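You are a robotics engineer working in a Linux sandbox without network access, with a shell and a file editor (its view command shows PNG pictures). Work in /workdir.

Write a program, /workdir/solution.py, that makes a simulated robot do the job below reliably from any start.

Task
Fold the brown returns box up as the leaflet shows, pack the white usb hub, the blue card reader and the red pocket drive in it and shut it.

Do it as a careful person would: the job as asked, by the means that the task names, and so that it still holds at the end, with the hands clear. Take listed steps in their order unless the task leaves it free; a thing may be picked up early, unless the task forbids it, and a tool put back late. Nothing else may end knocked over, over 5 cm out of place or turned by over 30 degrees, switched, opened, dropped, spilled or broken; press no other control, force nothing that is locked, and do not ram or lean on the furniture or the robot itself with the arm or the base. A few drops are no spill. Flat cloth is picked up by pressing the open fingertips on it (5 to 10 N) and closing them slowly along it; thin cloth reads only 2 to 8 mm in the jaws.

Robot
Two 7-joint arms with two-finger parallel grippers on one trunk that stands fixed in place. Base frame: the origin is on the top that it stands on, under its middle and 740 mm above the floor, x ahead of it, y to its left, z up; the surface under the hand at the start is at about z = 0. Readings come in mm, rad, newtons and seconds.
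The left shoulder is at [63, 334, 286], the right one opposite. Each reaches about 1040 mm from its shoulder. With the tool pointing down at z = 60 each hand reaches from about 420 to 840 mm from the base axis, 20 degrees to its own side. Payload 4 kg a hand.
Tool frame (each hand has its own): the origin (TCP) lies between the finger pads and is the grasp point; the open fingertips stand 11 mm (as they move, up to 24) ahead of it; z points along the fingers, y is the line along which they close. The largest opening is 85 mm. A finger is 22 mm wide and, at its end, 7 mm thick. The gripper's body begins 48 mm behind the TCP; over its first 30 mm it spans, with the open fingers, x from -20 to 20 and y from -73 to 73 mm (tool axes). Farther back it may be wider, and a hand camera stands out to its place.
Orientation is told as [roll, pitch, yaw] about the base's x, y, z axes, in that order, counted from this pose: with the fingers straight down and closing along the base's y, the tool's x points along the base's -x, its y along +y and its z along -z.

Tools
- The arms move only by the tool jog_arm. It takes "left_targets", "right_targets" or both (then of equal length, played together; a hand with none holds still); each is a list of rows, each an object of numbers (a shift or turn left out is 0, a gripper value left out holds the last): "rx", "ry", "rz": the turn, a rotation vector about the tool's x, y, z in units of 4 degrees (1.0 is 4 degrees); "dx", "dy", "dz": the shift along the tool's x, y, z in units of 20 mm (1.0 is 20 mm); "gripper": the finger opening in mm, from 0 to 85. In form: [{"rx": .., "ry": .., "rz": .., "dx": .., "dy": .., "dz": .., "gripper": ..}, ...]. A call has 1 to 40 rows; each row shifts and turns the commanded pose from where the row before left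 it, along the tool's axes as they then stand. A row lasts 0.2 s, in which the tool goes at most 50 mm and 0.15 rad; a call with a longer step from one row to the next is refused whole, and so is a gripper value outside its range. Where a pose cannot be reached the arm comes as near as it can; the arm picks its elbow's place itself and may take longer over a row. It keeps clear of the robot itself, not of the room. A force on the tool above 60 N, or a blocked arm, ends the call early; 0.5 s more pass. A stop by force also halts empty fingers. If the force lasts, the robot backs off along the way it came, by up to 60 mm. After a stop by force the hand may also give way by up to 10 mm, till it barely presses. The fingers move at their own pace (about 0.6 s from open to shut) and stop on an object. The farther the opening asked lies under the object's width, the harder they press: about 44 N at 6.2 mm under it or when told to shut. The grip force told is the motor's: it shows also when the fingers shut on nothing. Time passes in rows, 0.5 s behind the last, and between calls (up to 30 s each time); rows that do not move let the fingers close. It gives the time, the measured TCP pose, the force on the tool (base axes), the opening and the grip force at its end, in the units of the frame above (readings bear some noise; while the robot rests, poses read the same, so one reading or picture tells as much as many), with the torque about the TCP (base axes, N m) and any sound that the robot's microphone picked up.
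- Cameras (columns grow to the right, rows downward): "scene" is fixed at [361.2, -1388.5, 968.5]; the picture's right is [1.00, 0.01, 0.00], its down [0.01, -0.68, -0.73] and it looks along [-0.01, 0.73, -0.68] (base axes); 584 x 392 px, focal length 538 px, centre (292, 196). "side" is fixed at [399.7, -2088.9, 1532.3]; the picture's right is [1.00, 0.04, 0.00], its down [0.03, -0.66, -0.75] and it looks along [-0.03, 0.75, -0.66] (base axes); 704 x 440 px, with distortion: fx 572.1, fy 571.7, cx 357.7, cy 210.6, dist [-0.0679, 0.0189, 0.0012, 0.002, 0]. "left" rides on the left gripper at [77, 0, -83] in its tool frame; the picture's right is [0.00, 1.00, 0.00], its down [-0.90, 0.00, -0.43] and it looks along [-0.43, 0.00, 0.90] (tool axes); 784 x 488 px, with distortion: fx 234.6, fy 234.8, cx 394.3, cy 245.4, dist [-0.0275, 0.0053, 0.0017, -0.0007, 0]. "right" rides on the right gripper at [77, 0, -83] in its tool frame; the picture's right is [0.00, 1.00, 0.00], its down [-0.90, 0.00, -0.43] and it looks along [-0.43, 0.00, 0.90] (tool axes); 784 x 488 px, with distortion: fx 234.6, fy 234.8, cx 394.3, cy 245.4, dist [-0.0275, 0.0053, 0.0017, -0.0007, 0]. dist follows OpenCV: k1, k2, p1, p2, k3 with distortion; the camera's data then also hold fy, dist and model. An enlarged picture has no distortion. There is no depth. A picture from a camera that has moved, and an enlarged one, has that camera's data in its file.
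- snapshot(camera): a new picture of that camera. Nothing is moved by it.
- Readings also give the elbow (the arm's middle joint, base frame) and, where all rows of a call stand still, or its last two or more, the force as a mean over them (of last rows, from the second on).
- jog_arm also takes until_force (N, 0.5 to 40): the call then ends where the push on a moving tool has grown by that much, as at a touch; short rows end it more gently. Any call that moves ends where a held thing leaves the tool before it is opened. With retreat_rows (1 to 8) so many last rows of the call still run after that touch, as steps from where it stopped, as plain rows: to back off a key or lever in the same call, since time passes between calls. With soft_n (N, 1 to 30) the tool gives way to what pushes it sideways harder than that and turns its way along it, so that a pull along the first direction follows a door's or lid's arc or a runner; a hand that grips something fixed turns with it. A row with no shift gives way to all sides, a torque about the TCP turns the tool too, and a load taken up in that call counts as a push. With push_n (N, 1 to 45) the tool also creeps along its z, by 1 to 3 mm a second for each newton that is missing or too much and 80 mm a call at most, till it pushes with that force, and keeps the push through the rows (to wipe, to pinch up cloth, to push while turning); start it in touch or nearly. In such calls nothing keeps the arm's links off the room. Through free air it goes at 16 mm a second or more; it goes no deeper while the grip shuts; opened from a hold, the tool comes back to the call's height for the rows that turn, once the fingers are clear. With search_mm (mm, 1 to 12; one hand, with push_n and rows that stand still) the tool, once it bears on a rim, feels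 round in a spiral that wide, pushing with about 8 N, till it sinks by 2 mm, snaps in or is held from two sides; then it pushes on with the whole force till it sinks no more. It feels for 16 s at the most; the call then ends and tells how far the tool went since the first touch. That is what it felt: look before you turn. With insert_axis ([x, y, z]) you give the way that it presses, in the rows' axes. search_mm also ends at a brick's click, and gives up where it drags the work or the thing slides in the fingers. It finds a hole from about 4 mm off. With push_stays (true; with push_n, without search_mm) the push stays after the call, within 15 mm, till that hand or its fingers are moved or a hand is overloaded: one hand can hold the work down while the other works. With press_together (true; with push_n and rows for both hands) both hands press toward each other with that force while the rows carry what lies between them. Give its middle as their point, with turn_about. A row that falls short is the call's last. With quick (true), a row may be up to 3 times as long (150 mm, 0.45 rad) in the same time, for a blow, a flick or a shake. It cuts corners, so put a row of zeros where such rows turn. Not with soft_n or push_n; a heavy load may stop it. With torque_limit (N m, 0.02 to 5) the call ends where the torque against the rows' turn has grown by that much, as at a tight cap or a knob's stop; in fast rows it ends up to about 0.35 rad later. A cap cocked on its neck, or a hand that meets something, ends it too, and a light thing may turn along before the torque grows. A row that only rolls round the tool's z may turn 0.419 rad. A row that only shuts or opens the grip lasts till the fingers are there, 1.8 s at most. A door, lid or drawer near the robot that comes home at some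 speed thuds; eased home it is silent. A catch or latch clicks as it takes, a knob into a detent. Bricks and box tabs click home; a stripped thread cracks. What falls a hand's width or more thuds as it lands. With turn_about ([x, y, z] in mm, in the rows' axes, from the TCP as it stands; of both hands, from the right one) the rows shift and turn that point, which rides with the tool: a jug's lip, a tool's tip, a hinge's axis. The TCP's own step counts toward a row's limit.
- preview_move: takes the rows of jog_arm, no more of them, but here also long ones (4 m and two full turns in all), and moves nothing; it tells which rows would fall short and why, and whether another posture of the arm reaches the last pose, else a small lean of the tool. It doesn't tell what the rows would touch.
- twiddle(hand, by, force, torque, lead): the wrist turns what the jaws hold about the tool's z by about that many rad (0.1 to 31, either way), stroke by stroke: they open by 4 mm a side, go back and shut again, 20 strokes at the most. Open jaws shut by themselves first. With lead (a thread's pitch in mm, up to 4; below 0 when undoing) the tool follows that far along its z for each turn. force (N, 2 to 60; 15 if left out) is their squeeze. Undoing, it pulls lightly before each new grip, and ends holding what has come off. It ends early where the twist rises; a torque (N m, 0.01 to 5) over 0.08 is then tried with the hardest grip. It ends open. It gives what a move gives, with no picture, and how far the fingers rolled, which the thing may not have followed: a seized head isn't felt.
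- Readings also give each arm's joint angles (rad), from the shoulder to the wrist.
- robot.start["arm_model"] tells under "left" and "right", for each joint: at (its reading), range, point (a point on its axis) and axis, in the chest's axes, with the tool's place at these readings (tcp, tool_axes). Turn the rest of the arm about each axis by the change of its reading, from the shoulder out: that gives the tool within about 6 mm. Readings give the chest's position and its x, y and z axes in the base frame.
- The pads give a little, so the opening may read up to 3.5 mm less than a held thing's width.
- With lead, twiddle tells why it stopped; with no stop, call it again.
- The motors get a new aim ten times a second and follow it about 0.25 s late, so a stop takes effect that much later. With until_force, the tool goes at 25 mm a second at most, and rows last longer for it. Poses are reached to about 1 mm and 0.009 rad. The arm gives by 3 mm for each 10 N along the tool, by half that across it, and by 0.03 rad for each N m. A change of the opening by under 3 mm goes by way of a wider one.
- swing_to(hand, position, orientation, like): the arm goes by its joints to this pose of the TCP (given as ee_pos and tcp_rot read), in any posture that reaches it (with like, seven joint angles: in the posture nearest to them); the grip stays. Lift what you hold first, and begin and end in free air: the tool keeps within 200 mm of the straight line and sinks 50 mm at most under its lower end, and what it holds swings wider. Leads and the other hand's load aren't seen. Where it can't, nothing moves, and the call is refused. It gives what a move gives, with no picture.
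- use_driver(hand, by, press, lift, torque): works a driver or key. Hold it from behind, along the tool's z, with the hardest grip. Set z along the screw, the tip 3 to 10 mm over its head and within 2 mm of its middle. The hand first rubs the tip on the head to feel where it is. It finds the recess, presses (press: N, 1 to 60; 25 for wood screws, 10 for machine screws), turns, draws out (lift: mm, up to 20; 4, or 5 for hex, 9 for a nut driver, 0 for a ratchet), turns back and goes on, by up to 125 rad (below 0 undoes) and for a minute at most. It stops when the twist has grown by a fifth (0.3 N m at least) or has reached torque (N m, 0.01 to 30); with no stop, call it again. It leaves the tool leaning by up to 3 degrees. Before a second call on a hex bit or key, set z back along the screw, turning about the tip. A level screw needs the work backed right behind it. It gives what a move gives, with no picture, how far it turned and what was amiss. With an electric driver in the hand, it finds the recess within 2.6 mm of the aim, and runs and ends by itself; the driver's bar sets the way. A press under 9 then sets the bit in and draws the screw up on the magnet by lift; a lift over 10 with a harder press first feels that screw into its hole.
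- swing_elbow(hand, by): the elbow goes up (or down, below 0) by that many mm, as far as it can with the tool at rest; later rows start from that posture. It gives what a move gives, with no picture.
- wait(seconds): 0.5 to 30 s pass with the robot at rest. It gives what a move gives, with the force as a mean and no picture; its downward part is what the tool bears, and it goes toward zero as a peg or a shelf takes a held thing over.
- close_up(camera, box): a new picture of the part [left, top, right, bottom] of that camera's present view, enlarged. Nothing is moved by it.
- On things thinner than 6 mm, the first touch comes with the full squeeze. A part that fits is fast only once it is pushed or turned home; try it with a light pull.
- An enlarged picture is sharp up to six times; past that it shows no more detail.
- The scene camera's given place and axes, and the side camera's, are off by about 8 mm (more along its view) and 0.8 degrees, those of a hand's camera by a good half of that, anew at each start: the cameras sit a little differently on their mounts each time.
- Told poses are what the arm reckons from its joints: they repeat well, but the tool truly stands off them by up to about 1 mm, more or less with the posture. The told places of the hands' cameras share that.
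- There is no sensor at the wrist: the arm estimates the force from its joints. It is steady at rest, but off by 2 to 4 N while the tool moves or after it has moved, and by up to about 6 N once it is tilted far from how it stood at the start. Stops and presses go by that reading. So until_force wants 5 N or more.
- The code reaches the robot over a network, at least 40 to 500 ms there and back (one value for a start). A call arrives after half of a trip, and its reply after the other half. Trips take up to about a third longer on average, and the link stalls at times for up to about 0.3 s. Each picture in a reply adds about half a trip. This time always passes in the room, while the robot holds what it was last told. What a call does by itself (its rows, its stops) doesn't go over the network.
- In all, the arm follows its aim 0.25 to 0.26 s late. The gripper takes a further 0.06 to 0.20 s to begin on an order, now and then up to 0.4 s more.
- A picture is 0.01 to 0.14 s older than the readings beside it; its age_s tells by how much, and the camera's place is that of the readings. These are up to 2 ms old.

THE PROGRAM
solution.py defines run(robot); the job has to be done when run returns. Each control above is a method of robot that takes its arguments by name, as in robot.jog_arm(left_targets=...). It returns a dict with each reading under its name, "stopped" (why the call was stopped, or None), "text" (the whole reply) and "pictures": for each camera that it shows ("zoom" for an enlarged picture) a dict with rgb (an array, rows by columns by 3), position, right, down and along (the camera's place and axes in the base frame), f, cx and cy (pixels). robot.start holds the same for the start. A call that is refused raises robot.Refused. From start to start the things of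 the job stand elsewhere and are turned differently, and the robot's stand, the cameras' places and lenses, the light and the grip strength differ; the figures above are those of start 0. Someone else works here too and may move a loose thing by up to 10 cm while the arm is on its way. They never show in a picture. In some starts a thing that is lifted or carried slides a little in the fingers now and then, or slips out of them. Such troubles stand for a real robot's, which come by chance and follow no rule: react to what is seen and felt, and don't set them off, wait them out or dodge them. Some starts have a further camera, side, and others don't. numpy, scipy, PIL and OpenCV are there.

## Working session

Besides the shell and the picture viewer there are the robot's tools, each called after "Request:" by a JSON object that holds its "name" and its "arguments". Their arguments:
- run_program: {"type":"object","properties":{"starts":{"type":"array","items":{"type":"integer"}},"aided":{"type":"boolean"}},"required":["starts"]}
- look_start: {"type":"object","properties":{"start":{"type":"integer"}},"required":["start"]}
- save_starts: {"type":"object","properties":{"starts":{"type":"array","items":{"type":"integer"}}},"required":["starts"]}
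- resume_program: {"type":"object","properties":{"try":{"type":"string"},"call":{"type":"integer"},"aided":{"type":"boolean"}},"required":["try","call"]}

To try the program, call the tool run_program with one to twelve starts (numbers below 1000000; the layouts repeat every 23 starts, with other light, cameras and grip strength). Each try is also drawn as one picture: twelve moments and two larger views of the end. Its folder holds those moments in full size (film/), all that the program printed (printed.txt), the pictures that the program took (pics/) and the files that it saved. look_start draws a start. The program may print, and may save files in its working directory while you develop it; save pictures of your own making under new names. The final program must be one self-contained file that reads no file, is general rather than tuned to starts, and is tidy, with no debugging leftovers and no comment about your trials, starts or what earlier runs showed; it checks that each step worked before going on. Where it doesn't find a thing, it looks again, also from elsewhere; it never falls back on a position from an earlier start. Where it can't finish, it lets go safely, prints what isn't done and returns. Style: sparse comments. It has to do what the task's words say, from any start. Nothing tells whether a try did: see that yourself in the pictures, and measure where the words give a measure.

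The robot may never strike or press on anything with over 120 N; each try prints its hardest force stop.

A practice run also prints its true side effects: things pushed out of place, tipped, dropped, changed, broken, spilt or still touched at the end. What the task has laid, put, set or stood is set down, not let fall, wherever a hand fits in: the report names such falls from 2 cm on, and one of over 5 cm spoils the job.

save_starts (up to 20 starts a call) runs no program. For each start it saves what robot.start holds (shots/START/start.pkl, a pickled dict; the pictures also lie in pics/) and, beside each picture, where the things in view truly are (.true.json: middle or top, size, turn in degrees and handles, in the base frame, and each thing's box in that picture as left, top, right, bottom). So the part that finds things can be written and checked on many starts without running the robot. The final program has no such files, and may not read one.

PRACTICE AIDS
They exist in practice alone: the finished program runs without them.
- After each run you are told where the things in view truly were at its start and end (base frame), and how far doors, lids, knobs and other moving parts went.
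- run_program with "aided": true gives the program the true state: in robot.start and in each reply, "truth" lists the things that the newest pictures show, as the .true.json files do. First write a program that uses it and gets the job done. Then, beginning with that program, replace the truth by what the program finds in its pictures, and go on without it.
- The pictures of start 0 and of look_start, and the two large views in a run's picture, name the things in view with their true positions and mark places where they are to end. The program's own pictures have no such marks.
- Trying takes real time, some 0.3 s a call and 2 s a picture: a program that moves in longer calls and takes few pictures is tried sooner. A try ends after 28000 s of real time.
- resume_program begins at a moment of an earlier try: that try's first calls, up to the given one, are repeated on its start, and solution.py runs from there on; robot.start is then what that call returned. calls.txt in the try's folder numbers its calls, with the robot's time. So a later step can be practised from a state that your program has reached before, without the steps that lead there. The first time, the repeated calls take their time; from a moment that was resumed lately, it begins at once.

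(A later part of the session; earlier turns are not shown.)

```bash
cd /workdir; cat src/f_plan.py src/g2_eyes.py
```

```text
MIDDLE = np.array([0., 60., 0.])


def placed(frames, points):
    return points @ frames[..., :3, :3].swapaxes(-1, -2) + frames[..., None, :3, 3]


class Planner(Cell):
    """Finds where the box has to lie for the hands to get at it, and how it gets there."""

    def team(self, fold, box, enough=99):
        """Best choice for a fold: margin, working hand, variant, its joint angles, the hold and its joint angles."""
        top, best = -99, (-99,)
        for hand in HANDS:
            Q, margin = self.rate(hand, box @ fold.ways, fold.opening)
            some = np.argsort(np.resize(fold.costs, len(Q)) - margin)[:8]
            some = some[margin[some] > 0]
            if not len(some):
                continue
            variant, (A, r) = some % len(fold.ways), self.arms[hand].spheres(Q[some], fold.opening)
            bound = np.minimum(margin[some, None], fold.pairs[variant])
            price = fold.costs[variant, None] + fold.hold_costs
            order = np.argsort(-(bound - price).max(0, initial=-99), kind='stable')
            for batch in np.array_split(order, 1 + len(order) // 40):
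                if best[0] > enough or (bound - price)[:, batch].max(initial=-99) <= top:
                    break
                H, room = self.rate(other(hand), box @ fold.holds[batch], fold.hold_opening)
                holds = np.resize(batch, len(H))
                least = np.minimum(bound[:, holds], room)
                hope = (least - price[:, holds]).max(0)
                for j in np.argsort(-hope)[:30]:
                    if hope[j] <= top or room[j] <= 0 or best[0] > enough:
                        break
                    B, s = self.arms[other(hand)].spheres(H[j], fold.hold_opening)
                    gaps = [sphere_gap(A[:, ends], r, B[k], s).min(1) for ends, k in ((slice(None), -1), ([0, -1], 0), ([-2], -2))]
                    gap = np.minimum(least[:, j], np.min(gaps, 0) - 12)
                    merit = gap - price[:, holds[j]] - np.maximum(0, 12 - gap)
                    k = np.argmax(merit)
                    if merit[k] > top and gap[k] > 0:
                        top, best = merit[k], (gap[k], hand, variant[k], Q[some[k]], fold.holds[holds[j]], H[j])
        return best

    def stand_gap(self, P):
        gaps = [segment_distance(P, a, b) - size for a, b, size in MAST]
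        return np.min(gaps + [np.linalg.norm(P[..., :2] - arm.base[:2], axis=-1) - 60 for arm in self.arms.values()], 0)

    def box_gap(self, boxes, points, overhang=0, slips_under=False):
        """Least gap between the box in these places and what is around it; flat card slips under the robot."""
        if boxes.ndim > 2 and len(boxes) > 500:
            return np.concatenate([self.box_gap(part, points, overhang, slips_under) for part in np.array_split(boxes, 200)])
        P = placed(boxes, points)
        stand = np.maximum(self.stand_gap(P), np.where(slips_under & (points[:, 2] < 2), 21, -99))
        return np.min([leaflet_distance(P, self.leaflet), stand, self.wall[1] - P[..., :2] @ self.wall[0],
                       self.table_gap(P) + overhang], (0, -1))

    def distance(self, a, b):
        return np.linalg.norm(apply(a, MIDDLE) - apply(b, MIDDLE)) + 150 * apart(a, b)[1]

    def spread(self, start, folds):
        """Places all over the table, the last being the start; the cost of the way to each, and its forerunner."""
        frame, half = self.table
        axes = [np.arange(130 - h, h - 129, 20.) for h in half] + [np.arange(0, 360, 7.5)]
        grid = np.stack(np.meshgrid(*axes, indexing='ij'), -1)
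        x, y, yaw = grid.reshape(-1, 3).T
        places = np.tile(np.eye(4), (len(x), 1, 1))
        places[:, :3, :3], places[:, 0, 3], places[:, 1, 3] = Rot.from_euler('z', yaw[:, None], True).as_matrix(), x, y
        places = np.concatenate([frame @ places @ shift(*-MIDDLE), [start]])
        points = outline_points(folds)
        gap = self.box_gap(places, points, 90, True)
        toll = 1 + (np.maximum(0, 32 - gap) / 10) ** 3
        index, edges = np.arange(len(x)).reshape(grid.shape[:3]), []
        for step in list(product((-1, 0, 1), repeat=3))[14:]:
            inside = tuple(slice(max(0, -d), n - max(0, d)) for d, n in zip(step[:2], index.shape))
            a, b = index[inside].ravel(), np.roll(index, np.negative(step), (0, 1, 2))[inside].ravel()
            edges.append((a, b, 20 * np.linalg.norm(step) * np.maximum(toll[a], toll[b])))
        near = np.linalg.norm(placed(places[:-1], np.array([(0, -150, 0), (0, 280, 0)])) -
                              apply(start, [(0, -150, 0), (0, 280, 0)]), axis=-1).max(1)
        first = np.argsort(near)[:20]
        edges.append((first * 0 + len(x), first, 1 + near[first] * toll[first]))
        a, b, weight = map(np.concatenate, zip(*edges))
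        return places, *dijkstra(coo_matrix((weight, (a, b)), (len(places),) * 2).tocsr(), False, len(x), True)

    def box_path(self, start, goal, folds):
        """A clear way for the box, in steps of 30 mm or less."""
        places, _, before = self.spread(start, folds)
        i = np.argmin(np.linalg.norm((places - goal)[:, :2] * (200, 200, 0, 1), axis=(1, 2)))
        path, points = [goal], outline_points(folds)
        while i >= 0:
            path.insert(0, places[i])
            i = before[i]
        gap = self.box_gap(np.array(path), points, 90, True)
        way, i = [start], 0
        while i < len(path) - 1:
            for j in range(len(path) - 1, i, -1):
                steps = 1 + int(self.distance(path[i], path[j]) / 30)
                part = np.array(between(path[i] @ shift(*MIDDLE), path[j] @ shift(*MIDDLE), steps)) @ shift(*-MIDDLE)
                along = np.interp(np.linspace(i, j, steps + 1)[1:], range(len(gap)), gap)
                if (self.box_gap(part, points, 90, True) > np.minimum(along - 4, 28)).all():
                    break
            way, i = way + list(part), j
        return np.array(way)

    def place_for(self, steps, start):
        """A place near the start that suits many of the next steps, and their number."""
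        places, costs, _ = self.spread(start, steps[0].folds)
        some = np.nonzero(costs < 6000)[0]
        some = np.random.default_rng(0).permutation(some[self.box_gap(places[some], outline_points(steps[0].folds)) > 12])
        outlines, best = [outline_points(fold.folds) for fold in steps], (-np.inf,)

        def rating(i):
            least, result = 35, (-np.inf,)
            for count, (fold, points) in enumerate(zip(steps, outlines), 1):
                least = min(least, self.team(fold, places[i], 22)[0] if self.box_gap(places[i], points) > 12 else 0)
                if least < 4:
                    break
                result = max(result, (250 * count + np.interp(least, (4, 12, 22), (-900, 0, 300)) - costs[i] / 2, i, count))
            return result

        for begin in range(0, len(some), 350):
            best = max(best, *map(rating, some[begin:begin + 350]))
            if best[0] > -np.inf:
                break
        if best[0] == -np.inf:
            raise Failed('no place where the hands can fold the %s' % (steps[0].name,))
        tried = set(some[:begin + 350])
        while True:
            near = np.linalg.norm((places[some] - places[best[1]])[:, :2] * (150, 150, 0, 1), axis=(1, 2))
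            fresh = set(some[np.argsort(near)[:20]]) - tried
            if not fresh:
                return places[best[1]], best[2]
            best, tried = max(best, *map(rating, fresh)), tried | fresh

    def plan(self, steps):
        """The box's place for each step."""
        places = [self.box]
        while len(places) <= len(steps):
            place, count = self.place_for(steps[len(places) - 1:], places[-1])
            places += [place] * count
        return places[1:]


CAMERA = np.array([77., 0., -83.])


class Sight(Planner):
    """Makes out the things in the pictures."""

    def __init__(self, robot):
        super().__init__(robot)
        self.tints = {camera: [] for camera in robot.start['pictures']}
        self.mounts = {camera: np.zeros(6) for camera in robot.start['pictures']}
        self.earlier, self.expected = dict(FLAT), {}

    def body(self):
        parts = [self.balls(hand) for hand in HANDS]
        parts += [(np.linspace(a, b, 16), np.full(16, size)) for a, b, size in MAST]
        return tuple(map(np.concatenate, zip(*parts)))

    def shoot(self, camera):
        picture = self.note(self.robot.snapshot(camera=camera))['pictures'][camera]
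        return View(picture, self.tints[camera], self.mounts[camera], self.body())

    def find_table(self, views, slack):
        P = spots(np.eye(4), (1500, 1500), 10)
        votes = sum(view.at(view.colours['table'] * 2 - view.colours['off'], P) for view in views)
        mask = cv2.morphologyEx((votes > 0).reshape(300, 300).astype('u1'), cv2.MORPH_OPEN, np.ones((4, 4), 'u1'))
        count, labels = cv2.connectedComponents(cv2.dilate(mask, np.ones((35, 35), 'u1')))
        if count < 2:
            return False
        top = (labels * mask).ravel() == 1 + np.argmax(np.bincount(labels[mask > 0])[1:])
        centre, size, yaw = cv2.minAreaRect(P[top, :2].astype('f4'))
        x = TABLE.fit(views, np.array([*centre, yaw, *np.divide(size, 2)]), np.array([20, 20, 3, 20, 20]),
                      np.maximum(slack, (50, 30, 16, 8)))
        self.table = flat(*x[:3]), x[3:]
        return True

    def find_leaflet(self, views, slack):
        """The wall runs along the table's edge behind it."""
        x = LEAFLET.best(views, LEAFLET.search(views, (), *self.table), np.array([30, 30, 10]), slack)
        if x is not None:
            self.leaflet, (frame, half) = flat(*x), self.table
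            sides = [(s * frame[:2, k], s * frame[:2, k] @ frame[:2, 3] + half[k] + 10) for k in (0, 1) for s in (1, -1)]
            self.wall = max(sides, key=lambda side: side[0] @ self.leaflet[:2, 1])
        return x is not None

    def box_numbers(self):
        return numbers(self.box, *(self.folds[name] for name in CREASES))

    def find_box(self, views, before=None, slack=2):
        """Each crease lies somewhere between its angle before the present step and its expected one."""
        was, last, now = (np.array([folds[name] for name in CREASES])
                          for folds in (self.earlier, before or self.folds, self.folds))
        moving = np.abs(now - was) > 6
        angles = [now] + [now + t * (was - now) * moving for t in (.5, 1, .25, .75, -.15) if moving.any()]
        angles += [last] if min(np.abs(last - a).max() for a in angles) > 6 else []
        spread = np.concatenate([(20, 20, 8), np.where(moving, 8, np.where(np.abs(now) > 3, 2, .3))])
        x = None
        if self.box is not None:
            x = BOX.best(views, [numbers(self.box, *a) for a in angles], spread, slack)
        if x is None:
            places = BOX.search(views, now, *self.table, count=4)
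            x = BOX.best(views, [np.append(p[:3], a) for p in places for a in angles[:3]], spread, slack)
        if x is not None:
            self.relocate(flat(*x[:3]))
            self.folds = {'base': 0, **dict(zip(CREASES, x[3:]))}
        return x is not None

    def relocate(self, box):
        """What is packed goes with the box."""
        for name in filter(self.packed, ITEMS):
            self.items[name] = box @ inv(self.box) @ self.items[name]
        self.box = box

    def find_item(self, name, views):
        """An item that is seen not to be in its place, and nowhere else, is forgotten."""
        shape, spread, x = SHAPES[name], np.array([20, 20, 15]), None
        standing = [part for part in BOX.slabs(self.box_numbers()) if part[..., 2].max() > 10]
        for view in views:
            view.colours['ground'] = (view.colours['table'] | view.colours['card']) & ~view.covered(standing)
        if name in self.items:
            x = shape.best(views, [numbers(self.items[name])], spread)
            if x is None and not shape.contradicted(views, numbers(self.items[name])):
                return
        if x is None:
            self.items.pop(name, None)
            x = shape.best(views, shape.search(views, (), *self.table), spread)
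        if x is not None:
            on_card = panel_gap(np.array([[*x[:2], 0]]), np.ones(1), PANELS, self.box, self.folds, fingers=True) < -10
            self.items[name] = raised(flat(*x), BOARD * on_card)

    def packed(self, name):
        if name not in self.items or self.folds['back'] < 20:
            return False
        return bool((np.abs(apply(inv(self.box) @ self.items[name], footprint(name))[:, :2] - (0, 4)) < (88, 72)).all())


class Eyes(Sight):
    """Takes the hands' cameras to where they see what is wanted."""

    def rise(self, hand):
        here, arm = self.pose(hand), self.arms[hand]
        inward = unit(arm.base - here[:3, 3] * (1, 1, 0))
        for height, back in product((180, 130, 80), (0, 60, 120, 180)):
            way = [raised(here, 70), shift(*inward * back + EZ * height) @ here]
            Q, room = arm.follow(np.array([way]), start=self.joints(hand))
            if room[0] > .15 and self.free_space(hand, Q[0]).min() > SAFE:
                return self.move(hand, way)

    def hover(self, points, height, earlier, hands=HANDS, offsets=None):
        """A view of the points from above, unlike those from the earlier poses; None if no hand gets one."""
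        centre = (points.min(0) + points.max(0)) / 2 * (1, 1, 0)
        if offsets is None:
            offsets = [0 * EX] + [apply(turn(EZ, bearing), EX * radius) for radius in (80, 170, 300) for bearing in range(0, 360, 45)]
        columns = [np.linspace(arm.base, arm.base + 300 * EZ, 8) for arm in self.arms.values()]
        columns = np.concatenate(columns + [np.linspace(a, b, 12) for a, b, _ in MAST[::2]])
        poses, costs = [], []
        for offset, azimuth in product(offsets, range(0, 360, 30)):
            eye = centre + offset + height * EZ
            aim = turn(np.cross(EZ, offset + 1e-6), np.degrees(np.arctan2(np.linalg.norm(offset), height)))
            poses.append(shift(*eye) @ aim @ leaning(8, azimuth) @ shift(*-CAMERA))
            x, y, z = apply(inv(poses[-1] @ shift(*CAMERA) @ turn(EY, -25.6)), points).T
            seen = (np.abs(y) < 1.5 * z) & (x < .95 * z) & (x > -.15 * z) & ~hidden(eye, points, columns, np.full(len(columns), 45))
            costs.append(np.linalg.norm(offset) / 6 + 100 * (1 - seen.mean()) +
                         sum(80 * np.exp(-np.dot(apart(poses[-1], T), (1 / 400, 1 / 1.2))) for T in earlier))
        best = self.choose(np.array(poses)[:, None], 85, PANELS, costs, hands)
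        if best is None:
            return None
        _, hand, i, Q = best
        earlier.append(poses[i])
        cone = np.concatenate([points + t * (apply(poses[i], CAMERA) - points) for t in (.1, .35, .6)])
        cone = cone[np.linalg.norm((cone - self.arms[other(hand)].base)[:, :2], axis=1) > 200]
        try:
            with suppress(Failed):
                self.make_way(other(hand), Q, points=cone)
            self.travel(hand, poses[i], Q[0])
            self.grip(hand, 85)
        except Failed as trouble:
            print('Trouble:', trouble)
            return None
        return self.shoot(hand)

    def box_views(self, hands=HANDS, scales=(1, 1, 1.2, 1.2, 1, 1.3), offsets=None):
        points, earlier = outline_points(self.folds), []
        height = 230 + .32 * np.ptp(points[:, 1]) + .6 * max(0, points[:, 2].max() - 60)
        views = (self.hover(apply(self.box, points), height * scale, earlier, hands, offsets) for scale in scales)
        return filter(None, views)

    def calibrate(self, scales):
        """Learns how the hands' cameras sit on their mounts, from views of the flat blank that have to agree."""
        spread, mounts = np.array([20, 20, 8] + [.01] * len(CREASES)), [self.mounts[hand] for hand in HANDS]
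        for _ in range(3):
            views = [view for hand in HANDS for view in self.box_views([hand], scales)]
            x = BOX.best(views, BOX.search(views, np.zeros(len(CREASES)), *self.table), spread, 12)
            if x is not None:
                x = BOX.fit(views, x, spread, (20, 12, 8, 6, 4, 3, 3), mounts)
                self.box = flat(*x[:3])
                if not any(BOX.contradicted([view], x) for view in views):
                    return views
        raise Failed('the views of the blank do not agree')

    def survey(self):
        for hand in HANDS:
            self.rise(hand)
        views = [self.shoot(camera) for camera in self.mounts]
        for spin in (40, -80, 0):
            if self.find_table(views, 25) and self.find_leaflet(views, 25) and self.find_box(views, slack=25):
                break
            if not spin:
                raise Failed('the table, the leaflet or the blank is not to be seen')
            for hand in HANDS:
                self.attempt(hand, [self.aim[hand] @ turn(EZ, spin)])
                views.append(self.shoot(hand))
        self.folds, self.wall = dict(FLAT), (self.wall[0], self.wall[1] - 40)
        views = [view for view in views if any(view.mount is self.mounts[hand] for hand in HANDS)] + self.calibrate((1, 1, 1))
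        self.find_table(views, 0)
        self.find_leaflet(views, 6)
        for name in ITEMS:
            self.find_item(name, views)
        self.hunt()

    def hunt(self, first=None):
        """Looks all over the table for the items whose place is not known."""
        (frame, half), earlier = self.table, []
        along = np.eye(3)[np.argmax(half)] * half.max()
        centres = [frame @ shift(*k * along) for k in (.6, -.6, 0, .8, -.8)]
        for centre in 2 * [self.box if first is None else first, self.box, *centres]:
            lost = [name for name in ITEMS if name not in self.items]
            if not lost:
                return
            view = self.hover(spots(centre, (200, 200), 80), 380, earlier)
            for name in lost if view else ():
                self.find_item(name, [view])
        if len(self.items) < len(ITEMS):
            raise Failed('the %s is not to be seen' % ' or the '.join(set(ITEMS) - set(self.items)))

    def overlook(self):
        """Looks at the box, whose expected folds may or may not have been made, and at what lies around it."""
        before, self.folds, self.expected = self.folds, {**self.folds, **self.expected}, {}
        aslant = [self.box[:3, :3] @ apply(turn(EZ, bearing), 280 * EX) for bearing in range(-20, 201, 20)]
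        from_aside = list(islice(self.box_views(offsets=aslant), int(self.folds['lid'] > 60)))
        for view in self.box_views():
            if self.find_box([view, *from_aside], before) or from_aside and self.find_box([view], before):
                break
        else:
            raise Failed('the box is not to be made out')
        if LEAFLET.contradicted([view], numbers(self.leaflet), 10):
            self.find_leaflet([view], 6)
        for name in ITEMS:
            if not (self.packed(name) and self.folds['lid'] > 30):
                self.find_item(name, [view])
        self.hunt()

    def glance(self, hand):
        """The box's place as this hand sees it from where it is."""
        views = [self.shoot(hand)]
        if BOX.contradicted(views, self.box_numbers()):
            raise Failed('the box is not where it was')
        return flat(*BOX.fit(views, self.box_numbers(), np.array([2, 2, .6] + [.01] * len(CREASES)), (6, 4, 3))[:3])

    def spot(self, name, hand):
        """Looks for an item with the hand that is over it; tells whether it is still where it was."""
        before = self.items[name]
        self.find_item(name, [self.shoot(hand)])
        if name not in self.items:
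            self.hunt(before)
            return False
        turned = (yaw_of(inv(before) @ self.items[name]) + 90) % 180 - 90
        self.items[name] = shift(*self.items[name][:3, 3] - before[:3, 3]) @ before @ turn(EZ, turned)
        return apart(before, self.items[name])[0] < 15 and abs(turned) < 15
```

```bash
cd /workdir; cat src/g1_view.py; cat q3.py; cat lg; cat ed.py; ls runs | tail -30
```

```text
MOUNT_SPREAD = np.array([3, 3, 7, .35, .35, .35])


def sort_colours(a, b, light):
    """From the logarithms of red/green, blue/green and green, each counted from the table's own."""
    table = (abs(a) < .13) & (abs(b + .08) < .21) & (light > -1.8)
    card = (abs(a - .47) < .16) & (b < .45 - 1.2 * a) & (light > -2.2)
    return {'table': table, 'card': card, 'off': ~table,
            'white': (abs(a - .26) < .09) & (abs(b - .16) < .11) & (light > -.5),
            'red': (a > .52) & (b > .1 - .45 * a) & (light > -2) | (a > .34) & (b > 0) & (light > .1),
            'blue': (a < .13) & (b > .3) & (light > -1.5) | (a < .22) & (b > .26) & (light > 0)}


def hidden(eye, P, C, r):
    """Which of the points lie behind the balls."""
    rays, to = unit(P - eye), C - eye
    along = rays @ to.T
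    behind = (along > 0) & (along < np.linalg.norm(P - eye, axis=-1)[..., None]) & (np.sum(to * to, 1) - along ** 2 < r ** 2)
    return behind[..., np.linalg.norm(to, axis=1) > r + 15].any(-1)


class View:
    """An undistorted picture, sorted into colours where the robot does not hide the table.
    Views of one camera share its tints and the error of its mount."""

    def __init__(self, picture, tints, mount, balls):
        self.f = np.array([picture['f'], picture.get('fy', picture['f'])])
        self.centre = np.array([picture['cx'], picture['cy']]) - .5
        self.told = rigid(np.transpose([picture[k] for k in ('right', 'down', 'along')]), picture['position'])
        self.mount, rgb = mount, picture['rgb']
        self.size = np.array(rgb.shape[1::-1])
        if picture.get('dist') is not None:
            lens = np.vstack([np.column_stack([np.diag(self.f), self.centre]), EZ])
            rgb = cv2.undistort(rgb, lens, np.array(picture['dist']))
        r, g, b = np.moveaxis(np.log(cv2.GaussianBlur(rgb.astype('f4'), (0, 0), .7) + 2), -1, 0)
        shade = np.stack([r - g, b - g, g])
        lit = (b < g + .05) & (b > r - .15) & (g > 3.9)
        greenest = np.percentile(np.where(lit, r - g, 0), 2)
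        if greenest < -.14:
            tints.append(np.median(shade[:, lit & (r - g < greenest + .1)], 1))
        tint = np.median(tints or [(-.24, -.18, 4.6)], 0)
        rays = (np.stack(np.meshgrid(*(np.arange(2, n, 4) for n in self.size)), -1) - self.centre) / self.f
        far = apply(self.told, np.dstack([rays, np.ones(rays.shape[:2])]) * 5000)
        free = cv2.resize(hidden(self.told[:3, 3], far, *balls).astype('u1'), g.shape[::-1]) == 0
        self.colours = {name: mask & free for name, mask in sort_colours(*shade - tint[:, None, None]).items()}

    def project(self, P, mount=None):
        """Pixels, and pixels per mm; the latter is 0 for what is not in front of the camera."""
        mount = self.mount if mount is None else mount
        local = apply(inv(self.told @ rigid(cv2.Rodrigues(np.radians(mount[3:]))[0], mount[:3])), P)
        depth = np.maximum(local[..., 2], 10)
        return local[..., :2] / depth[..., None] * self.f + self.centre, np.where(depth > 10, self.f[0] / depth, 0)

    def read(self, image, pixels):
        u, v = np.moveaxis(np.clip(pixels + 1.5, 0, self.size + 1).astype(int), -1, 0)
        return np.pad(image, 1)[v, u]

    def at(self, image, P):
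        pixels, scale = self.project(P)
        return self.read(image, pixels) * (scale > 0)

    def covered(self, slabs):
        mask = np.zeros(self.size[::-1], 'u1')
        for part in slabs:
            pixels, scale = self.project(part)
            if scale.any():
                cv2.fillConvexPoly(mask, cv2.convexHull((pixels[scale > 0] * 8).astype('i4')), 1, shift=3)
        return mask > 0

    def silhouette(self, slabs):
        """Stretches of the slabs' edges that bound the whole: number, face, pixel, outward normal, pixels per mm."""
        mask = self.covered(slabs)
        (A, a), (B, b) = (self.project(np.concatenate([np.roll(part, k, 0) for part in slabs])) for k in (0, 1))
        number = np.tile(np.nonzero((a * b).all(1))[0], 2)
        normal = unit((A - B)[number].sum(1)[:, ::-1] * (1, -1) + 1e-9) * np.repeat((1, -1), len(number) // 2)[:, None]
        middle, scale = self.project(stretches(slabs))
        face = np.argmax(np.sum(middle[number] * normal[:, None], -1), 1)
        pixel = middle[number, face]
        keep = (np.abs(pixel - self.size / 2) < self.size / 2 - 5).all(1)
        for out in (2, 4):
            keep &= ~self.read(mask, pixel + out * normal)
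        return number[keep], face[keep], pixel[keep], normal[keep], scale[number, face][keep]

    def edges(self, pixel, normal, reach, inside, outside):
        """How many pixels outward from each point the one colour gives way to the other; nan where it does not."""
        t = np.arange(-60, 60.1, .5)
        lines = (pixel[:, None] + t[:, None] * normal[:, None]).astype('f4')
        sign = self.colours[inside].astype('f4') - self.colours[outside]
        s = cv2.remap(cv2.GaussianBlur(sign, (0, 0), .9), lines, None, cv2.INTER_LINEAR)
        crossing = (s > 0) & (np.roll(s, -1, 1) <= 0) & (np.roll(s, 5, 1) > .4) & (np.roll(s, -6, 1) < -.4)
        far = np.where(crossing, np.abs(t), 999)
        rows, k = np.arange(len(s)), np.argmin(far[:, :-1], 1)
        offset = t[k] + .5 * s[rows, k] / np.maximum(s[rows, k] - s[rows, k + 1], 1e-6)
        return np.where(far[rows, k] < np.minimum(reach + 1, 55), offset, np.nan)


def slab(outline, thickness, spacing):
    """Nodes (n, 2, 3) round the lower and the upper face of a convex slab."""
    nodes = np.concatenate([np.linspace(a, b, 1 + int(np.hypot(*np.subtract(a, b)) / spacing), endpoint=False)
                            for a, b in zip(outline, outline[1:] + outline[:1])])
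    return np.stack([np.column_stack([nodes, np.full(len(nodes), z)]) for z in (0, thickness)], 1)


def stretches(slabs):
    return np.concatenate([(part + np.roll(part, 1, 0)) / 2 for part in slabs])


def numbers(T, *more):
    return np.array([T[0, 3], T[1, 3], yaw_of(T), *more])


def spots(frame, half, step):
    return apply(frame, [(x, y, 0) for x in np.arange(-half[0], half[0], step) for y in np.arange(-half[1], half[1], step)])


class Shape:
    """A thing's slabs as a function of its numbers, of which the first are x, y and yaw."""

    def __init__(self, parts, inside, outside, grain, enough=0, full_turn=360):
        self.parts, self.inside, self.outside = parts, inside, outside
        self.grain, self.enough, self.yaws = grain, enough, range(0, full_turn, 10)

    def slabs(self, x):
        return [apply(flat(*x[:3]), part) for part in self.parts(x[3:])]

    def fit(self, views, x, spread, reaches=(24, 12, 6, 4, 3), mounts=()):
        """Moves the numbers, and these cameras' mounts, till the silhouette lies on the edges in the views."""
        n, prior = len(x), np.concatenate([x, *(0 * m for m in mounts)])
        x, spread = np.concatenate([x, *mounts]), np.concatenate([spread, *[MOUNT_SPREAD] * len(mounts)])
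        for reach in reaches:
            slabs, rows = self.slabs(x[:n]), [np.zeros((0, len(x) + 1))]
            nudged = np.array([stretches(self.slabs(x[:n] + .1 * d)) for d in np.eye(n)])
            for view in views:
                number, face, pixel, normal, scale = view.silhouette(slabs)
                if not len(number):
                    continue
                change = np.zeros((len(x), len(number), 2))
                change[:n] = view.project(nudged[:, number, face])[0] - pixel
                for k in (n + 6 * i for i, mount in enumerate(mounts) if mount is view.mount):
                    points = stretches(slabs)[number, face]
                    change[k:k + 6] = [view.project(points, view.mount + .1 * d)[0] - pixel for d in np.eye(6)]
                offset = view.edges(pixel, normal, reach * scale, self.inside, self.outside)
                row = np.column_stack([np.sum(change * normal, -1).T * 10, offset]) / np.hypot(.5, .7 * scale)[:, None]
                rows.append(row[np.isfinite(offset)])
            J, r, step = np.concatenate(rows)[:, :-1], np.concatenate(rows)[:, -1], 0 * x
            for _ in range(5):
                weighted = J.T * .3 / (1 + ((r - J @ step) / (reach / 2.5)) ** 2)
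                step = np.linalg.solve(weighted @ J + np.diag(spread ** -2.), weighted @ r + (prior - x) / spread ** 2)
            x = x + step
            for i, mount in enumerate(mounts):
                mount[:] = x[n + 6 * i:n + 6 * i + 6]
        return x[:n]

    def verdict(self, views, x, slack=2):
        """How many stretches of the silhouette the views bear out, and how many they contradict."""
        slabs, good, bad = self.slabs(x), 0, 0
        for view in views:
            _, _, pixel, normal, scale = view.silhouette(slabs)
            step = normal * (1.5 + slack * scale[:, None])
            own, rest, mask = view.colours[self.inside], view.colours[self.outside], view.covered(slabs)
            good += np.sum(view.read(own, pixel - step) & view.read(rest, pixel + step))
            bad += np.sum(view.read(rest & mask, pixel - step) | view.read(own & ~mask, pixel + step))
        return good, bad

    def contradicted(self, views, x, slack=5):
        good, bad = self.verdict(views, x, slack)
        return bad > 13 + good / 5

    def best(self, views, guesses, spread, slack=2):
        """The fit that the views bear out best, the first guess being favoured; None if they bear out none."""
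        fits = [self.fit(views, x, spread, np.maximum(slack, (self.grain * 1.2, self.grain * .7, 6, 4, 3))) for x in guesses]
        if not fits:
            return None
        good, bad = np.transpose([self.verdict(views, x, slack) for x in fits])
        merit = np.where((good >= self.enough) & (bad < good * (.18 + (slack / 25) ** 2)), (good - 3 * bad) / (good + bad + 30), -9)
        merit[0] += .03
        return fits[np.argmax(merit)] if merit.max() > -8 else None

    def search(self, views, more, frame, half, count=5):
        """The few places in this rectangle where the thing's colour is seen inside it and the ground's around it."""
        parts = [part[:, 1] for part in self.parts(more)]
        inner = np.concatenate([.7 * part + .3 * part.mean(0) for part in parts])
        outer = np.concatenate([part + unit(part - part.mean(0)) * self.grain for part in parts]) * (1, 1, 0)
        for part in parts:
            hull = cv2.convexHull(part[:, :2].astype('f4'))
            outer = outer[[cv2.pointPolygonTest(hull, (u, v), True) < -self.grain / 3 for u, v, _ in outer.tolist()]]
        inner, outer = (points[::1 + len(points) // 50] for points in (inner, outer))
        images = [[view.colours[colour].astype('f4') for colour in (self.inside, self.outside)] for view in views]
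        places = spots(frame, half, self.grain * .8)
        places = places[sum((view.at(own - rest, places + 5 * EZ) for view, (own, rest) in zip(views, images)), places[:, 2]) >= 0]
        merit, yaws, found = np.zeros((len(places), len(self.yaws))), np.array(self.yaws), []
        for view, (own, rest) in zip(views, images):
            for (k, yaw), (points, image) in product(enumerate(yaws), ((inner, 2 * own - 2 * rest), (outer, rest - own / 2))):
                merit[:, k] += view.at(image, apply(flat(0, 0, yaw), points) + places[:, None]).mean(1)
        for _ in range(min(count, len(places))):
            i, k = np.unravel_index(np.argmax(merit), merit.shape)
            found.append(np.array([*places[i, :2], yaws[k], *more]))
            merit[np.ix_(np.linalg.norm(places - places[i], axis=1) < 2 * self.grain, np.cos(np.radians(yaws - yaws[k])) > .9)] = -99
        return found


def item_shape(name):
    length, width, height, _ = ITEMS[name]
    block = slab(symmetric([(length / 2, -width / 2), (length / 2, width / 2)]), height, 6) + EZ * BOARD / 2
    return Shape(lambda _: [block], name.split()[0], 'ground', 10, 18, 180)


CREASES = [name for name in PANELS if name != 'base']
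CARD = [(name, slab(panel[3], BOARD, 9)) for name, panel in PANELS.items()] + \
       [('inner', slab(mirrored([(37.5, -190), (70.5, -190), (70.5, -196), (37.5, -196)], s), BOARD, 9)) for s in (-1, 1)]
SHEET = slab(symmetric([(210, 0), (210, 305)]), 2, 15)
STAND = [apply(shift(0, -96.5) @ turn(EX, 60.2), SHEET), apply(shift(0, -96.5), SHEET * (1, .633, 1))]
BOX = Shape(lambda angles: [apply(panel_frame(name, dict(zip(CREASES, angles))), part) for name, part in CARD],
            'card', 'table', 20, 60)
LEAFLET = Shape(lambda _: STAND, 'white', 'table', 30, 25)
TABLE = Shape(lambda half: [slab(symmetric([(1, -1), (1, 1)]), 0, .04) * (*half, 1)], 'table', 'off', 30)
SHAPES = {name: item_shape(name) for name in ITEMS}
from p3 import *
import resource
class J(Job):
    def trace(s,*a): print(*a); raise SystemExit
for r,c in ((232,31),(240,59),(238,497),(238,600)):
    d='runs/062_start%d/'%r; m,S=pickle.load(open(d+'shots.pkl','rb')); k,places,st=pickle.load(open(d+'state_%d.pkl'%c,'rb'))
    x=J(Fake(0)); x.arms={h:Arm(m[h],(0,.2,285.8)) for h in HANDS}; x.state.update([s for s in S if s['n']<=c][-1]['state']); x.__dict__.update(st)
    print(r,c,{n[:4]:round(x.grip_margins(n,T,x.box,x.folds).max()) for n,T in x.items.items()}); steps=leaflet_steps()[k:]; t=time.time()
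    try: x.bring(steps,places); x.pack()
    except SystemExit: pass
    except Failed as e: print('F',e)
    print(round(time.time()-t),resource.getrusage(0).ru_maxrss//1000)
#!/bin/bash
# lg run from to : compact log
sed 's/np.int64(\(-\?[0-9]*\))/\1/g; s/np.float64(\(-\?[0-9.]*\))/\1/g' runs/$1/printed.txt | awk -v a=${2:-0} -v b=${3:-99999} '/^#/{n=substr($1,2)+0} n>=a&&n<=b' | sed -E 's/^(#[0-9]+) t[0-9]+ r[0-9]+ +/\1 /; s/  +/ /g' | cut -c1-${W:-170}
def sub(f,a,b,n=1):
    import glob
    f=glob.glob('/workdir/src/'+f+'*')[0]; s=open(f).read(); assert s.count(a)==n,(f,a,s.count(a)); open(f,'w').write(s.replace(a,b))
def cut(f,a,b,new):
    import glob
    f=glob.glob('/workdir/src/'+f+'*')[0]; s=open(f).read(); assert s.count(a)==1,(a,s.count(a)); i=s.index(a); j=s.index(b,i); open(f,'w').write(s[:i]+new+s[j:])
046_start22
047_start22
048_start22
049_start22
050_start22
051_start22
052_start22
053_start22
054_start22
055_start22
056_start0
057_start0
058_start0
059_start0
060_start1
060_start12
060_start4
060_start9
062_start230
062_start231
062_start232
062_start233
062_start234
062_start235
062_start236
062_start237
062_start238
062_start239
062_start240
062_start241
```

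```bash
cd /workdir; for r in 230 231 233 236 237 238 241; do echo $r $(grep -a "== step" runs/062_start$r/printed.txt | awk '{printf "%s:%s ", $1,$7}'); done; ./m eyes peek 062_start237@435 062_start241@269 062_start230@264 062_start238@497 062_start232@31; ls -la solution.py
```

```text
230 #20:side+ #31:side+ #122:side- #148:ear+- #172:ear-- #194:ear++ #217:ear-+ #239:front #264:rim #293:rim #323:rim #352:rim #381:rim
231 #23:side+ #154:side- #183:ear+- #206:ear-- #227:ear-- #244:ear++ #267:ear-+ #290:front #316:rim #345:inner #372:wing+ #410:wing- #449:flap #473:back #496:lid #578:lid #605:lid #629:lid
233 #36:side+ #126:side+ #153:side- #179:ear+- #201:ear-- #223:ear++ #245:ear-+ #267:front #292:rim #321:inner #349:wing+ #376:wing+ #399:wing- #440:flap #467:back #490:lid #566:lid
236 #19:side+ #125:side- #151:ear+- #174:ear-- #196:ear++ #209:ear++ #231:ear-+ #253:front #278:rim #307:inner #334:wing+ #360:wing- #400:flap #424:back #449:lid #545:lid #568:lid #590:lid #613:lid
237 #20:side+ #115:side- #151:ear+- #174:ear-- #196:ear++ #218:ear-+ #240:front #264:rim #293:inner #321:wing+ #347:wing- #386:flap #410:back #435:lid #508:lid #518:lid #541:lid #551:lid
238 #22:side+ #150:side- #182:ear+- #205:ear-- #233:ear++ #255:ear-+ #277:front #303:rim #333:inner #360:wing+ #399:wing- #439:flap #464:back #487:lid #497:lid #738:lid #781:lid #854:lid
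241 #23:side+ #130:side- #155:ear+- #178:ear-- #200:ear++ #222:ear-+ #244:front #269:rim #297:rim #327:rim #357:rim #386:inner #415:wing+
-rw-r--r-- 1 agent agent 167041 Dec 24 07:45 solution.py
```

Request:
{"name": "resume_program", "arguments": {"try": "062_start237", "call": 435, "aided": true}}

```text
start 237: the program ran to its end; ended at 1401 s after 95 calls; force stops 0; side effects: none; picture: runs/063_start237/film.png
truly, at the start (base frame, mm): brown returns box middle [317.0, -439.0, 2.0], turned 58.0 degrees; white usb hub middle [454.0, -693.0, 9.0], turned 10.0 degrees; brown returns box inside top [315.0, -438.0, 3.0], turned 58.0 degrees; blue card reader middle [569.0, -571.0, 9.0], turned -89.0 degrees; red pocket drive middle [588.0, -451.0, 8.0], turned 118.0 degrees; brown returns box left front ear middle [342.0, -600.0, 2.0], turned to -0.0 degrees (shut 90.0, open 0.0); box leaflet middle [497.0, -110.0, 133.0], turned -42.0 degrees; brown returns box inner wall middle [458.0, -528.0, 2.0], turned to -0.0 degrees (shut 90.0, open 0.0); brown returns box wall top middle [434.0, -513.0, 2.0], turned to -0.0 degrees (shut 90.0, open 0.0); brown returns box front wall middle [408.0, -497.0, 2.0], turned to -0.0 degrees (shut 90.0, open 0.0); brown returns box left side middle [251.0, -543.0, 2.0], turned to 0.0 degrees (shut 90.0, open 0.0); brown returns box right front ear middle [473.0, -392.0, 2.0], turned to -0.0 degrees (shut 90.0, open 0.0); brown returns box left back ear middle [160.0, -485.0, 2.0], turned to 0.0 degrees (shut 90.0, open 0.0); brown returns box right side middle [383.0, -335.0, 2.0], turned to 0.0 degrees (shut 90.0, open 0.0); brown returns box back wall middle [225.0, -381.0, 2.0], turned to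 -0.0 degrees (shut 90.0, open 0.0)
truly, at the end (base frame, mm): brown returns box middle [357.0, -314.0, 2.0], turned -173.0 degrees; white usb hub middle [361.0, -366.0, 12.0], turned -173.0 degrees; brown returns box inside top [357.0, -315.0, 3.0], turned -173.0 degrees; blue card reader middle [309.0, -314.0, 12.0], turned -173.0 degrees; red pocket drive middle [391.0, -303.0, 11.0], turned -174.0 degrees; brown returns box lid middle [358.0, -321.0, 51.0], turned to 94.6 degrees (shut 90.0, open 0.0); brown returns box right lid wing middle [267.0, -329.0, 31.0], turned to 92.3 degrees (shut 90.0, open 0.0); brown returns box wall top middle [348.0, -236.0, 55.0], turned to 82.1 degrees (shut 90.0, open 0.0); brown returns box right side middle [261.0, -325.0, 28.0], turned to 89.7 degrees (shut 90.0, open 0.0); brown returns box right front ear middle [281.0, -243.0, 28.0], turned to 89.6 degrees (shut 90.0, open 0.0); brown returns box inner wall middle [348.0, -239.0, 29.0], turned to 97.1 degrees (shut 90.0, open 0.0); brown returns box lid flap middle [349.0, -244.0, 26.0], turned to 85.2 degrees (shut 90.0, open 0.0); brown returns box front wall middle [347.0, -232.0, 28.0], turned to 89.5 degrees (shut 90.0, open 0.0); brown returns box back wall middle [366.0, -396.0, 28.0], turned to 87.9 degrees (shut 90.0, open 0.0); brown returns box left front ear middle [415.0, -228.0, 28.0], turned to 89.6 degrees (shut 90.0, open 0.0); brown returns box left lid wing middle [449.0, -308.0, 31.0], turned to 90.6 degrees (shut 90.0, open 0.0)
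truly, parts that move: brown returns box left front ear turns from 90 (shut) to 0 (open) degrees: -0 at the start, -20.1 to 145.4 on the way, 89.6 at the end; brown returns box inner wall turns from 90 (shut) to 0 (open) degrees: -0 at the start, -0 to 108.6 on the way, 97.1 at the end; brown returns box wall top turns from 90 (shut) to 0 (open) degrees: -0 at the start, -0.1 to 98.7 on the way, 82.1 at the end; brown returns box front wall turns from 90 (shut) to 0 (open) degrees: -0 at the start, -0 to 91.3 on the way, 89.5 at the end; brown returns box left side turns from 90 (shut) to 0 (open) degrees: 0 at the start, 0 to 143.4 on the way, 88.9 at the end; brown returns box right front ear turns from 90 (shut) to 0 (open) degrees: -0 at the start, -26.4 to 144.5 on the way, 89.6 at the end; brown returns box left back ear turns from 90 (shut) to 0 (open) degrees: 0 at the start, -20.1 to 145.8 on the way, 89.5 at the end; brown returns box right side turns from 90 (shut) to 0 (open) degrees: 0 at the start, 0 to 145.7 on the way, 89.7 at the end
6 -0.5 -0.1] (60, 1)
#34 t1276 r1431     down 0 stopped in row 20 (right hand): the forc r tip [47.6 -5.4  9.2] F [-0.  -1.2  3.3] op 42.1 true (356 -309 -173.0) 
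#37 t1280 r1436   spot blue True err[-1.7 -0.6 0.1] (32, 0)
#37 t1280 r1437 transfer white usb hub right [ 629.8 -712.9] [ 360.7 -361.2]
#41 t1289 r1444   spot white True err[-0.2 -1.0 0.1] (42, 2)
#45 t1294 r1448     clasp r tip [-225.5  432.9    6.2] F [1.  0.1 0.6] op 32.1 true (356 -309 -173.0) 
#46 t1298 r1452     drift 4.1 mm 1.0 deg over 271 mm 47 deg transfer [-0.4  1.3 -0.2  0.5 -0.2  1.5 -1.2]
#49 t1304 r1459   glance r err[-1.3 -0.6 -0.1] held err[-1.6 -0.5 -0.1] (80, 1)
#52 t1311 r1466     down 0 stopped in row 20 (right hand): the forc r tip [ 2.7 51.9  9.5] F [ 0.6 -0.5  1.4] op 32.1 true (356 -309 -173.0) 
#55 t1314 r1470   spot white True err[-1.0 -0.3 0.1] (38, 6)
#58 t1319 r1476   look err[-1.7 -0.6 -0.0] (195, 0) | true (356 -309 -173.0) 
#58 t1319 r1476 team 29.6 right 3 [   4.9 -106.    48.6] [-2.9  5.3 -8. ]
#64 t1343 r1492   glance l err[1.2 2.7 0.1] held err[-1.7 -0.6 -0.0] (87, 3)
#65 t1343 r1494   glance r err[-1.6 -0.5 -0.3] held err[-1.7 -0.6 -0.0] (108, 3)
#67 t1346 r1498   glance r err[-1.6 -0.4 -0.3] held err[-1.7 -0.6 -0.0] (109, 3)
#69 t1355 r1509     hooked r tip [-0.1 17.2 82.5] F [ 0.6  2.9 -0.5] op 39.7 true (355 -308 -173.0) back=90 ear++=90 lid=67
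#71 t1358 r1515     (-105, 108) l tip [  -2.3 -114.5  103.3] F [-0.3 -2.3 -1.2] op 0.0 true (355 -308 -173.0) ear-+=90
#73 t1362 r1520     (-64, 85) l tip [ -1.9 -74.2  79.8] F [ 0.2 -5.   0. ] op 0.0 true (355 -308 -173.0) back=89 lid=68 flap=106
#75 t1364 r1523     (-62, 84) l tip [ -1.7 -71.2  78.1] F [-0.4 -3.8 -0.2] op 0.0 true (355 -308 -173.0) back=87 lid=71 flap=108
#77 t1366 r1527     pressed r tip [-0.3 17.3 79.8] F [ 0.4 -0.9  9.5] op 40.0 true (355 -308 -173.0) lid=75
#79 t1368 r1531     (-62, 71) l tip [ -2.6 -72.1  65.6] F [-0.1 -3.6  0.4] op 0.0 true (356 -310 -173.0) lid=79
#81 t1371 r1535     pressed r tip [-0.9 18.2 69.4] F [ 0.9  2.5 12.4] op 40.5 true (357 -313 -173.0) lid=84 flap=99
#83 t1374 r1539     (-100, 74) l tip [  -2.1 -109.    69.1] F [ 0.1 -2.3  0.3] op 0.0 true (357 -314 -173.0) back=88 lid=94 flap=86
#86 t1379 r1545     shut r tip [-0.6 17.1 57. ] F [-0.4 -0.8 13.5] op 40.8 true (357 -314 -173.0) 
#95 t1401 r1569   look err[-0.6 -1.1 -0.4] (125, 1) back 88/88 lid 89/95 flap 85/85 ear-+ 82/90 ear++ 83/90 | true (357 -314 -173.0) 
#95 t1401 r1569 DONE
#95 t1401 r1569 memory 193 cpu 9
```

```bash
cd /workdir; ./m eyes peek stop=2 062_start241@269 062_start230@264
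```

```text
(no output)
```

Request:
{"name": "resume_program", "arguments": {"try": "062_start241", "call": 269, "aided": true}}

```text
start 241: the program ran to its end; ended at 914 s after 67 calls; force stops 0; side effects: none; picture: runs/064_start241/film.png
truly, at the start (base frame, mm): brown returns box middle [282.0, -450.0, 2.0], turned 64.0 degrees; white usb hub middle [520.0, -627.0, 9.0], turned -24.0 degrees; brown returns box inside top [280.0, -449.0, 3.0], turned 64.0 degrees; blue card reader middle [548.0, -411.0, 9.0], turned -44.0 degrees; red pocket drive middle [660.0, -374.0, 8.0], turned 8.0 degrees; box leaflet middle [498.0, -107.0, 133.0], turned -41.0 degrees; brown returns box inner wall middle [432.0, -525.0, 2.0], turned to -0.0 degrees (shut 90.0, open 0.0); brown returns box wall top middle [405.0, -511.0, 2.0], turned to -0.0 degrees (shut 90.0, open 0.0); brown returns box front wall middle [379.0, -498.0, 2.0], turned to -0.0 degrees (shut 90.0, open 0.0); brown returns box left front ear middle [323.0, -608.0, 2.0], turned to -0.0 degrees (shut 90.0, open 0.0); brown returns box right front ear middle [433.0, -388.0, 2.0], turned to -0.0 degrees (shut 90.0, open 0.0); brown returns box left side middle [227.0, -560.0, 2.0], turned to 0.0 degrees (shut 90.0, open 0.0); brown returns box right side middle [337.0, -340.0, 2.0], turned to 0.0 degrees (shut 90.0, open 0.0); brown returns box back wall middle [185.0, -402.0, 2.0], turned to -0.0 degrees (shut 90.0, open 0.0); brown returns box left back ear middle [131.0, -512.0, 2.0], turned to 0.0 degrees (shut 90.0, open 0.0); brown returns box right back ear middle [240.0, -292.0, 2.0], turned to 0.0 degrees (shut 90.0, open 0.0)
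truly, at the end (base frame, mm): brown returns box middle [444.0, -486.0, 2.0], turned 55.0 degrees; white usb hub middle [725.0, -507.0, 9.0], turned -46.0 degrees; brown returns box inside top [442.0, -485.0, 3.0], turned 55.0 degrees; blue card reader middle [670.0, -677.0, 9.0], turned -136.0 degrees; red pocket drive middle [703.0, -370.0, 8.0], turned 43.0 degrees; brown returns box left back ear middle [339.0, -496.0, 29.0], turned to 85.8 degrees (shut 90.0, open 0.0); brown returns box left side middle [388.0, -566.0, 28.0], turned to 88.7 degrees (shut 90.0, open 0.0); brown returns box back wall middle [355.0, -425.0, 2.0], turned to -0.2 degrees (shut 90.0, open 0.0); brown returns box right back ear middle [416.0, -385.0, 29.0], turned to 85.9 degrees (shut 90.0, open 0.0); brown returns box left lid wing middle [203.0, -456.0, 2.0], turned to 0.3 degrees (shut 90.0, open 0.0); brown returns box lid middle [270.0, -366.0, 2.0], turned to 0.1 degrees (shut 90.0, open 0.0); brown returns box wall top middle [508.0, -531.0, 55.0], turned to 80.7 degrees (shut 90.0, open 0.0); brown returns box left front ear middle [469.0, -587.0, 29.0], turned to 89.6 degrees (shut 90.0, open 0.0); brown returns box right side middle [499.0, -407.0, 28.0], turned to 88.7 degrees (shut 90.0, open 0.0); brown returns box inner wall middle [505.0, -529.0, 30.0], turned to 98.4 degrees (shut 90.0, open 0.0); brown returns box front wall middle [511.0, -533.0, 28.0], turned to 89.5 degrees (shut 90.0, open 0.0)
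truly, parts that move: brown returns box inner wall turns from 90 (shut) to 0 (open) degrees: -0 at the start, -0.1 to 108.4 on the way, 98.4 at the end; brown returns box wall top turns from 90 (shut) to 0 (open) degrees: -0 at the start, -0 to 98.2 on the way, 80.7 at the end; brown returns box front wall turns from 90 (shut) to 0 (open) degrees: -0 at the start, -0 to 94 on the way, 89.5 at the end; brown returns box left front ear turns from 90 (shut) to 0 (open) degrees: -0 at the start, -20.4 to 144.4 on the way, 89.6 at the end; brown returns box right front ear turns from 90 (shut) to 0 (open) degrees: -0 at the start, -21.4 to 145.4 on the way, 89.6 at the end; brown returns box left side turns from 90 (shut) to 0 (open) degrees: 0 at the start, 0 to 143.5 on the way, 88.7 at the end; brown returns box right side turns from 90 (shut) to 0 (open) degrees: 0 at the start, 0 to 143.9 on the way, 88.7 at the end; brown returns box back wall turns from 90 (shut) to 0 (open) degrees: -0 at the start, -1 to 4.3 on the way, -0.2 at the end
0.5 1.1 -0.5] held err[0.9 -1.2 -0.2] (77, 3)
#20 t819 r922     creased r tip [  0.4 -75.6  61.3] F [-1.8  5.6 34.8] op 0.0 true (441 -485 55.0) rim=80 front=92 ear--=120 ear+-=120 side-=85 side+=82 ear-+=86 ear++=86
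#23 t830 r937     eased r tip [ -0.4 -38.1  67.5] F [1.1 0.  0.6] op 0.0 true (441 -485 55.0) inner=6 rim=71 front=90 ear--=94 ear+-=94 side-=87
#25 t834 r946     rolled r tip [  0.  -45.   22.2] F [-0.2  3.9  5.3] op 0.0 true (441 -485 55.0) inner=53 rim=98 ear--=92 ear+-=92 side-=91 side+=91
#28 t842 r958     drift 19.9 mm 0.5 deg over 99 mm 0 deg leave [ 1.1  1.1 -0.1  0.7 -0.1  1.2  1. ]
#32 t854 r972   look err[1.4 -1.3 -0.2] (255, 0) front 51/53 rim 68/57 inner 20/28 | true (441 -485 55.0) inner=28 rim=57 front=53 ear--=85 ear+-=86 side-=86 side+=86
#32 t854 r972 == step 8 inner place (451 -482 51.8)
#32 t854 r972 team 27.1 right 1 [ -3.8 147.8  28.9] [-2.2 -1.3 -9.7]
#36 t864 r981   glance l err[0.4 -1.2 -0.4] held err[1.4 -1.3 -0.2] (136, 0)
#37 t864 r983   glance r err[0.3 0.7 -0.1] held err[1.4 -1.3 -0.2] (168, 0)
#42 t872 r992   glance r err[0.6 0.6 -0.1] held err[1.4 -1.3 -0.2] (162, 0)
#44 t874 r996     pinch r tip [   0.2 -103.5   57.4] F [ 1.5  1.5 -2.4] op 85.0 true (441 -485 55.0) 
#46 t878 r1004     pinch r tip [  0.6 -48.2  72.3] F [ 2.  -1.5 -0.3] op 85.0 true (441 -485 55.0) front=86 ear--=89 ear+-=89
#48 t880 r1008     pinch r tip [  0.4 -66.8  59.8] F [ 1.1 -1.2 -0.8] op 39.9 true (441 -485 55.0) rim=54
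#50 t887 r1020     pinch r tip [  0.6 -69.4   9.3] F [-1.1  2.8  2.9] op 26.9 true (442 -485 55.0) inner=63 rim=97 front=89 side-=90 side+=90
#52 t890 r1028     pinch r tip [  0.1 -79.9  12.9] F [-0.1  1.7 -0.8] op 9.4 true (444 -487 55.0) inner=108 rim=72 side-=88 side+=88
#54 t893 r1033     pinched r tip [  0.1 -79.9  12.9] F [ 0.3  1.7 -0.5] op 9.4 true (444 -487 55.0) 
#59 t901 r1044   ! stopped in row 6 (right hand): the force on the tool changed by as much as was asked; the  heard: click, click
#61 t903 r1049     seated r tip [  0.4 -79.1  56.3] F [-2.   3.9 14.3] op 0.0 true (444 -487 55.0) inner=98 rim=81
#62 t905 r1051     drift 7.6 mm 0.2 deg over 65 mm 6 deg perform [-0.4  0.5 -0.   1.8  0.1  0.7  1.3]
#63 t906 r1053     drift 21.7 mm 0.4 deg over 99 mm 1 deg leave [ 1.3  1.1  0.4  0.6 -0.5  1.2  0.7]
#67 t913 r1062   look err[0.3 -1.7 -0.1] (204, 0) front 90/90 rim 81/81 inner 98/98 | true (444 -486 55.0) 
#67 t913 r1062 == step 9 wing+ place (451 -482 51.8)
#67 t913 r1062 STOP
#67 t913 r1062 memory 194 cpu 7
```

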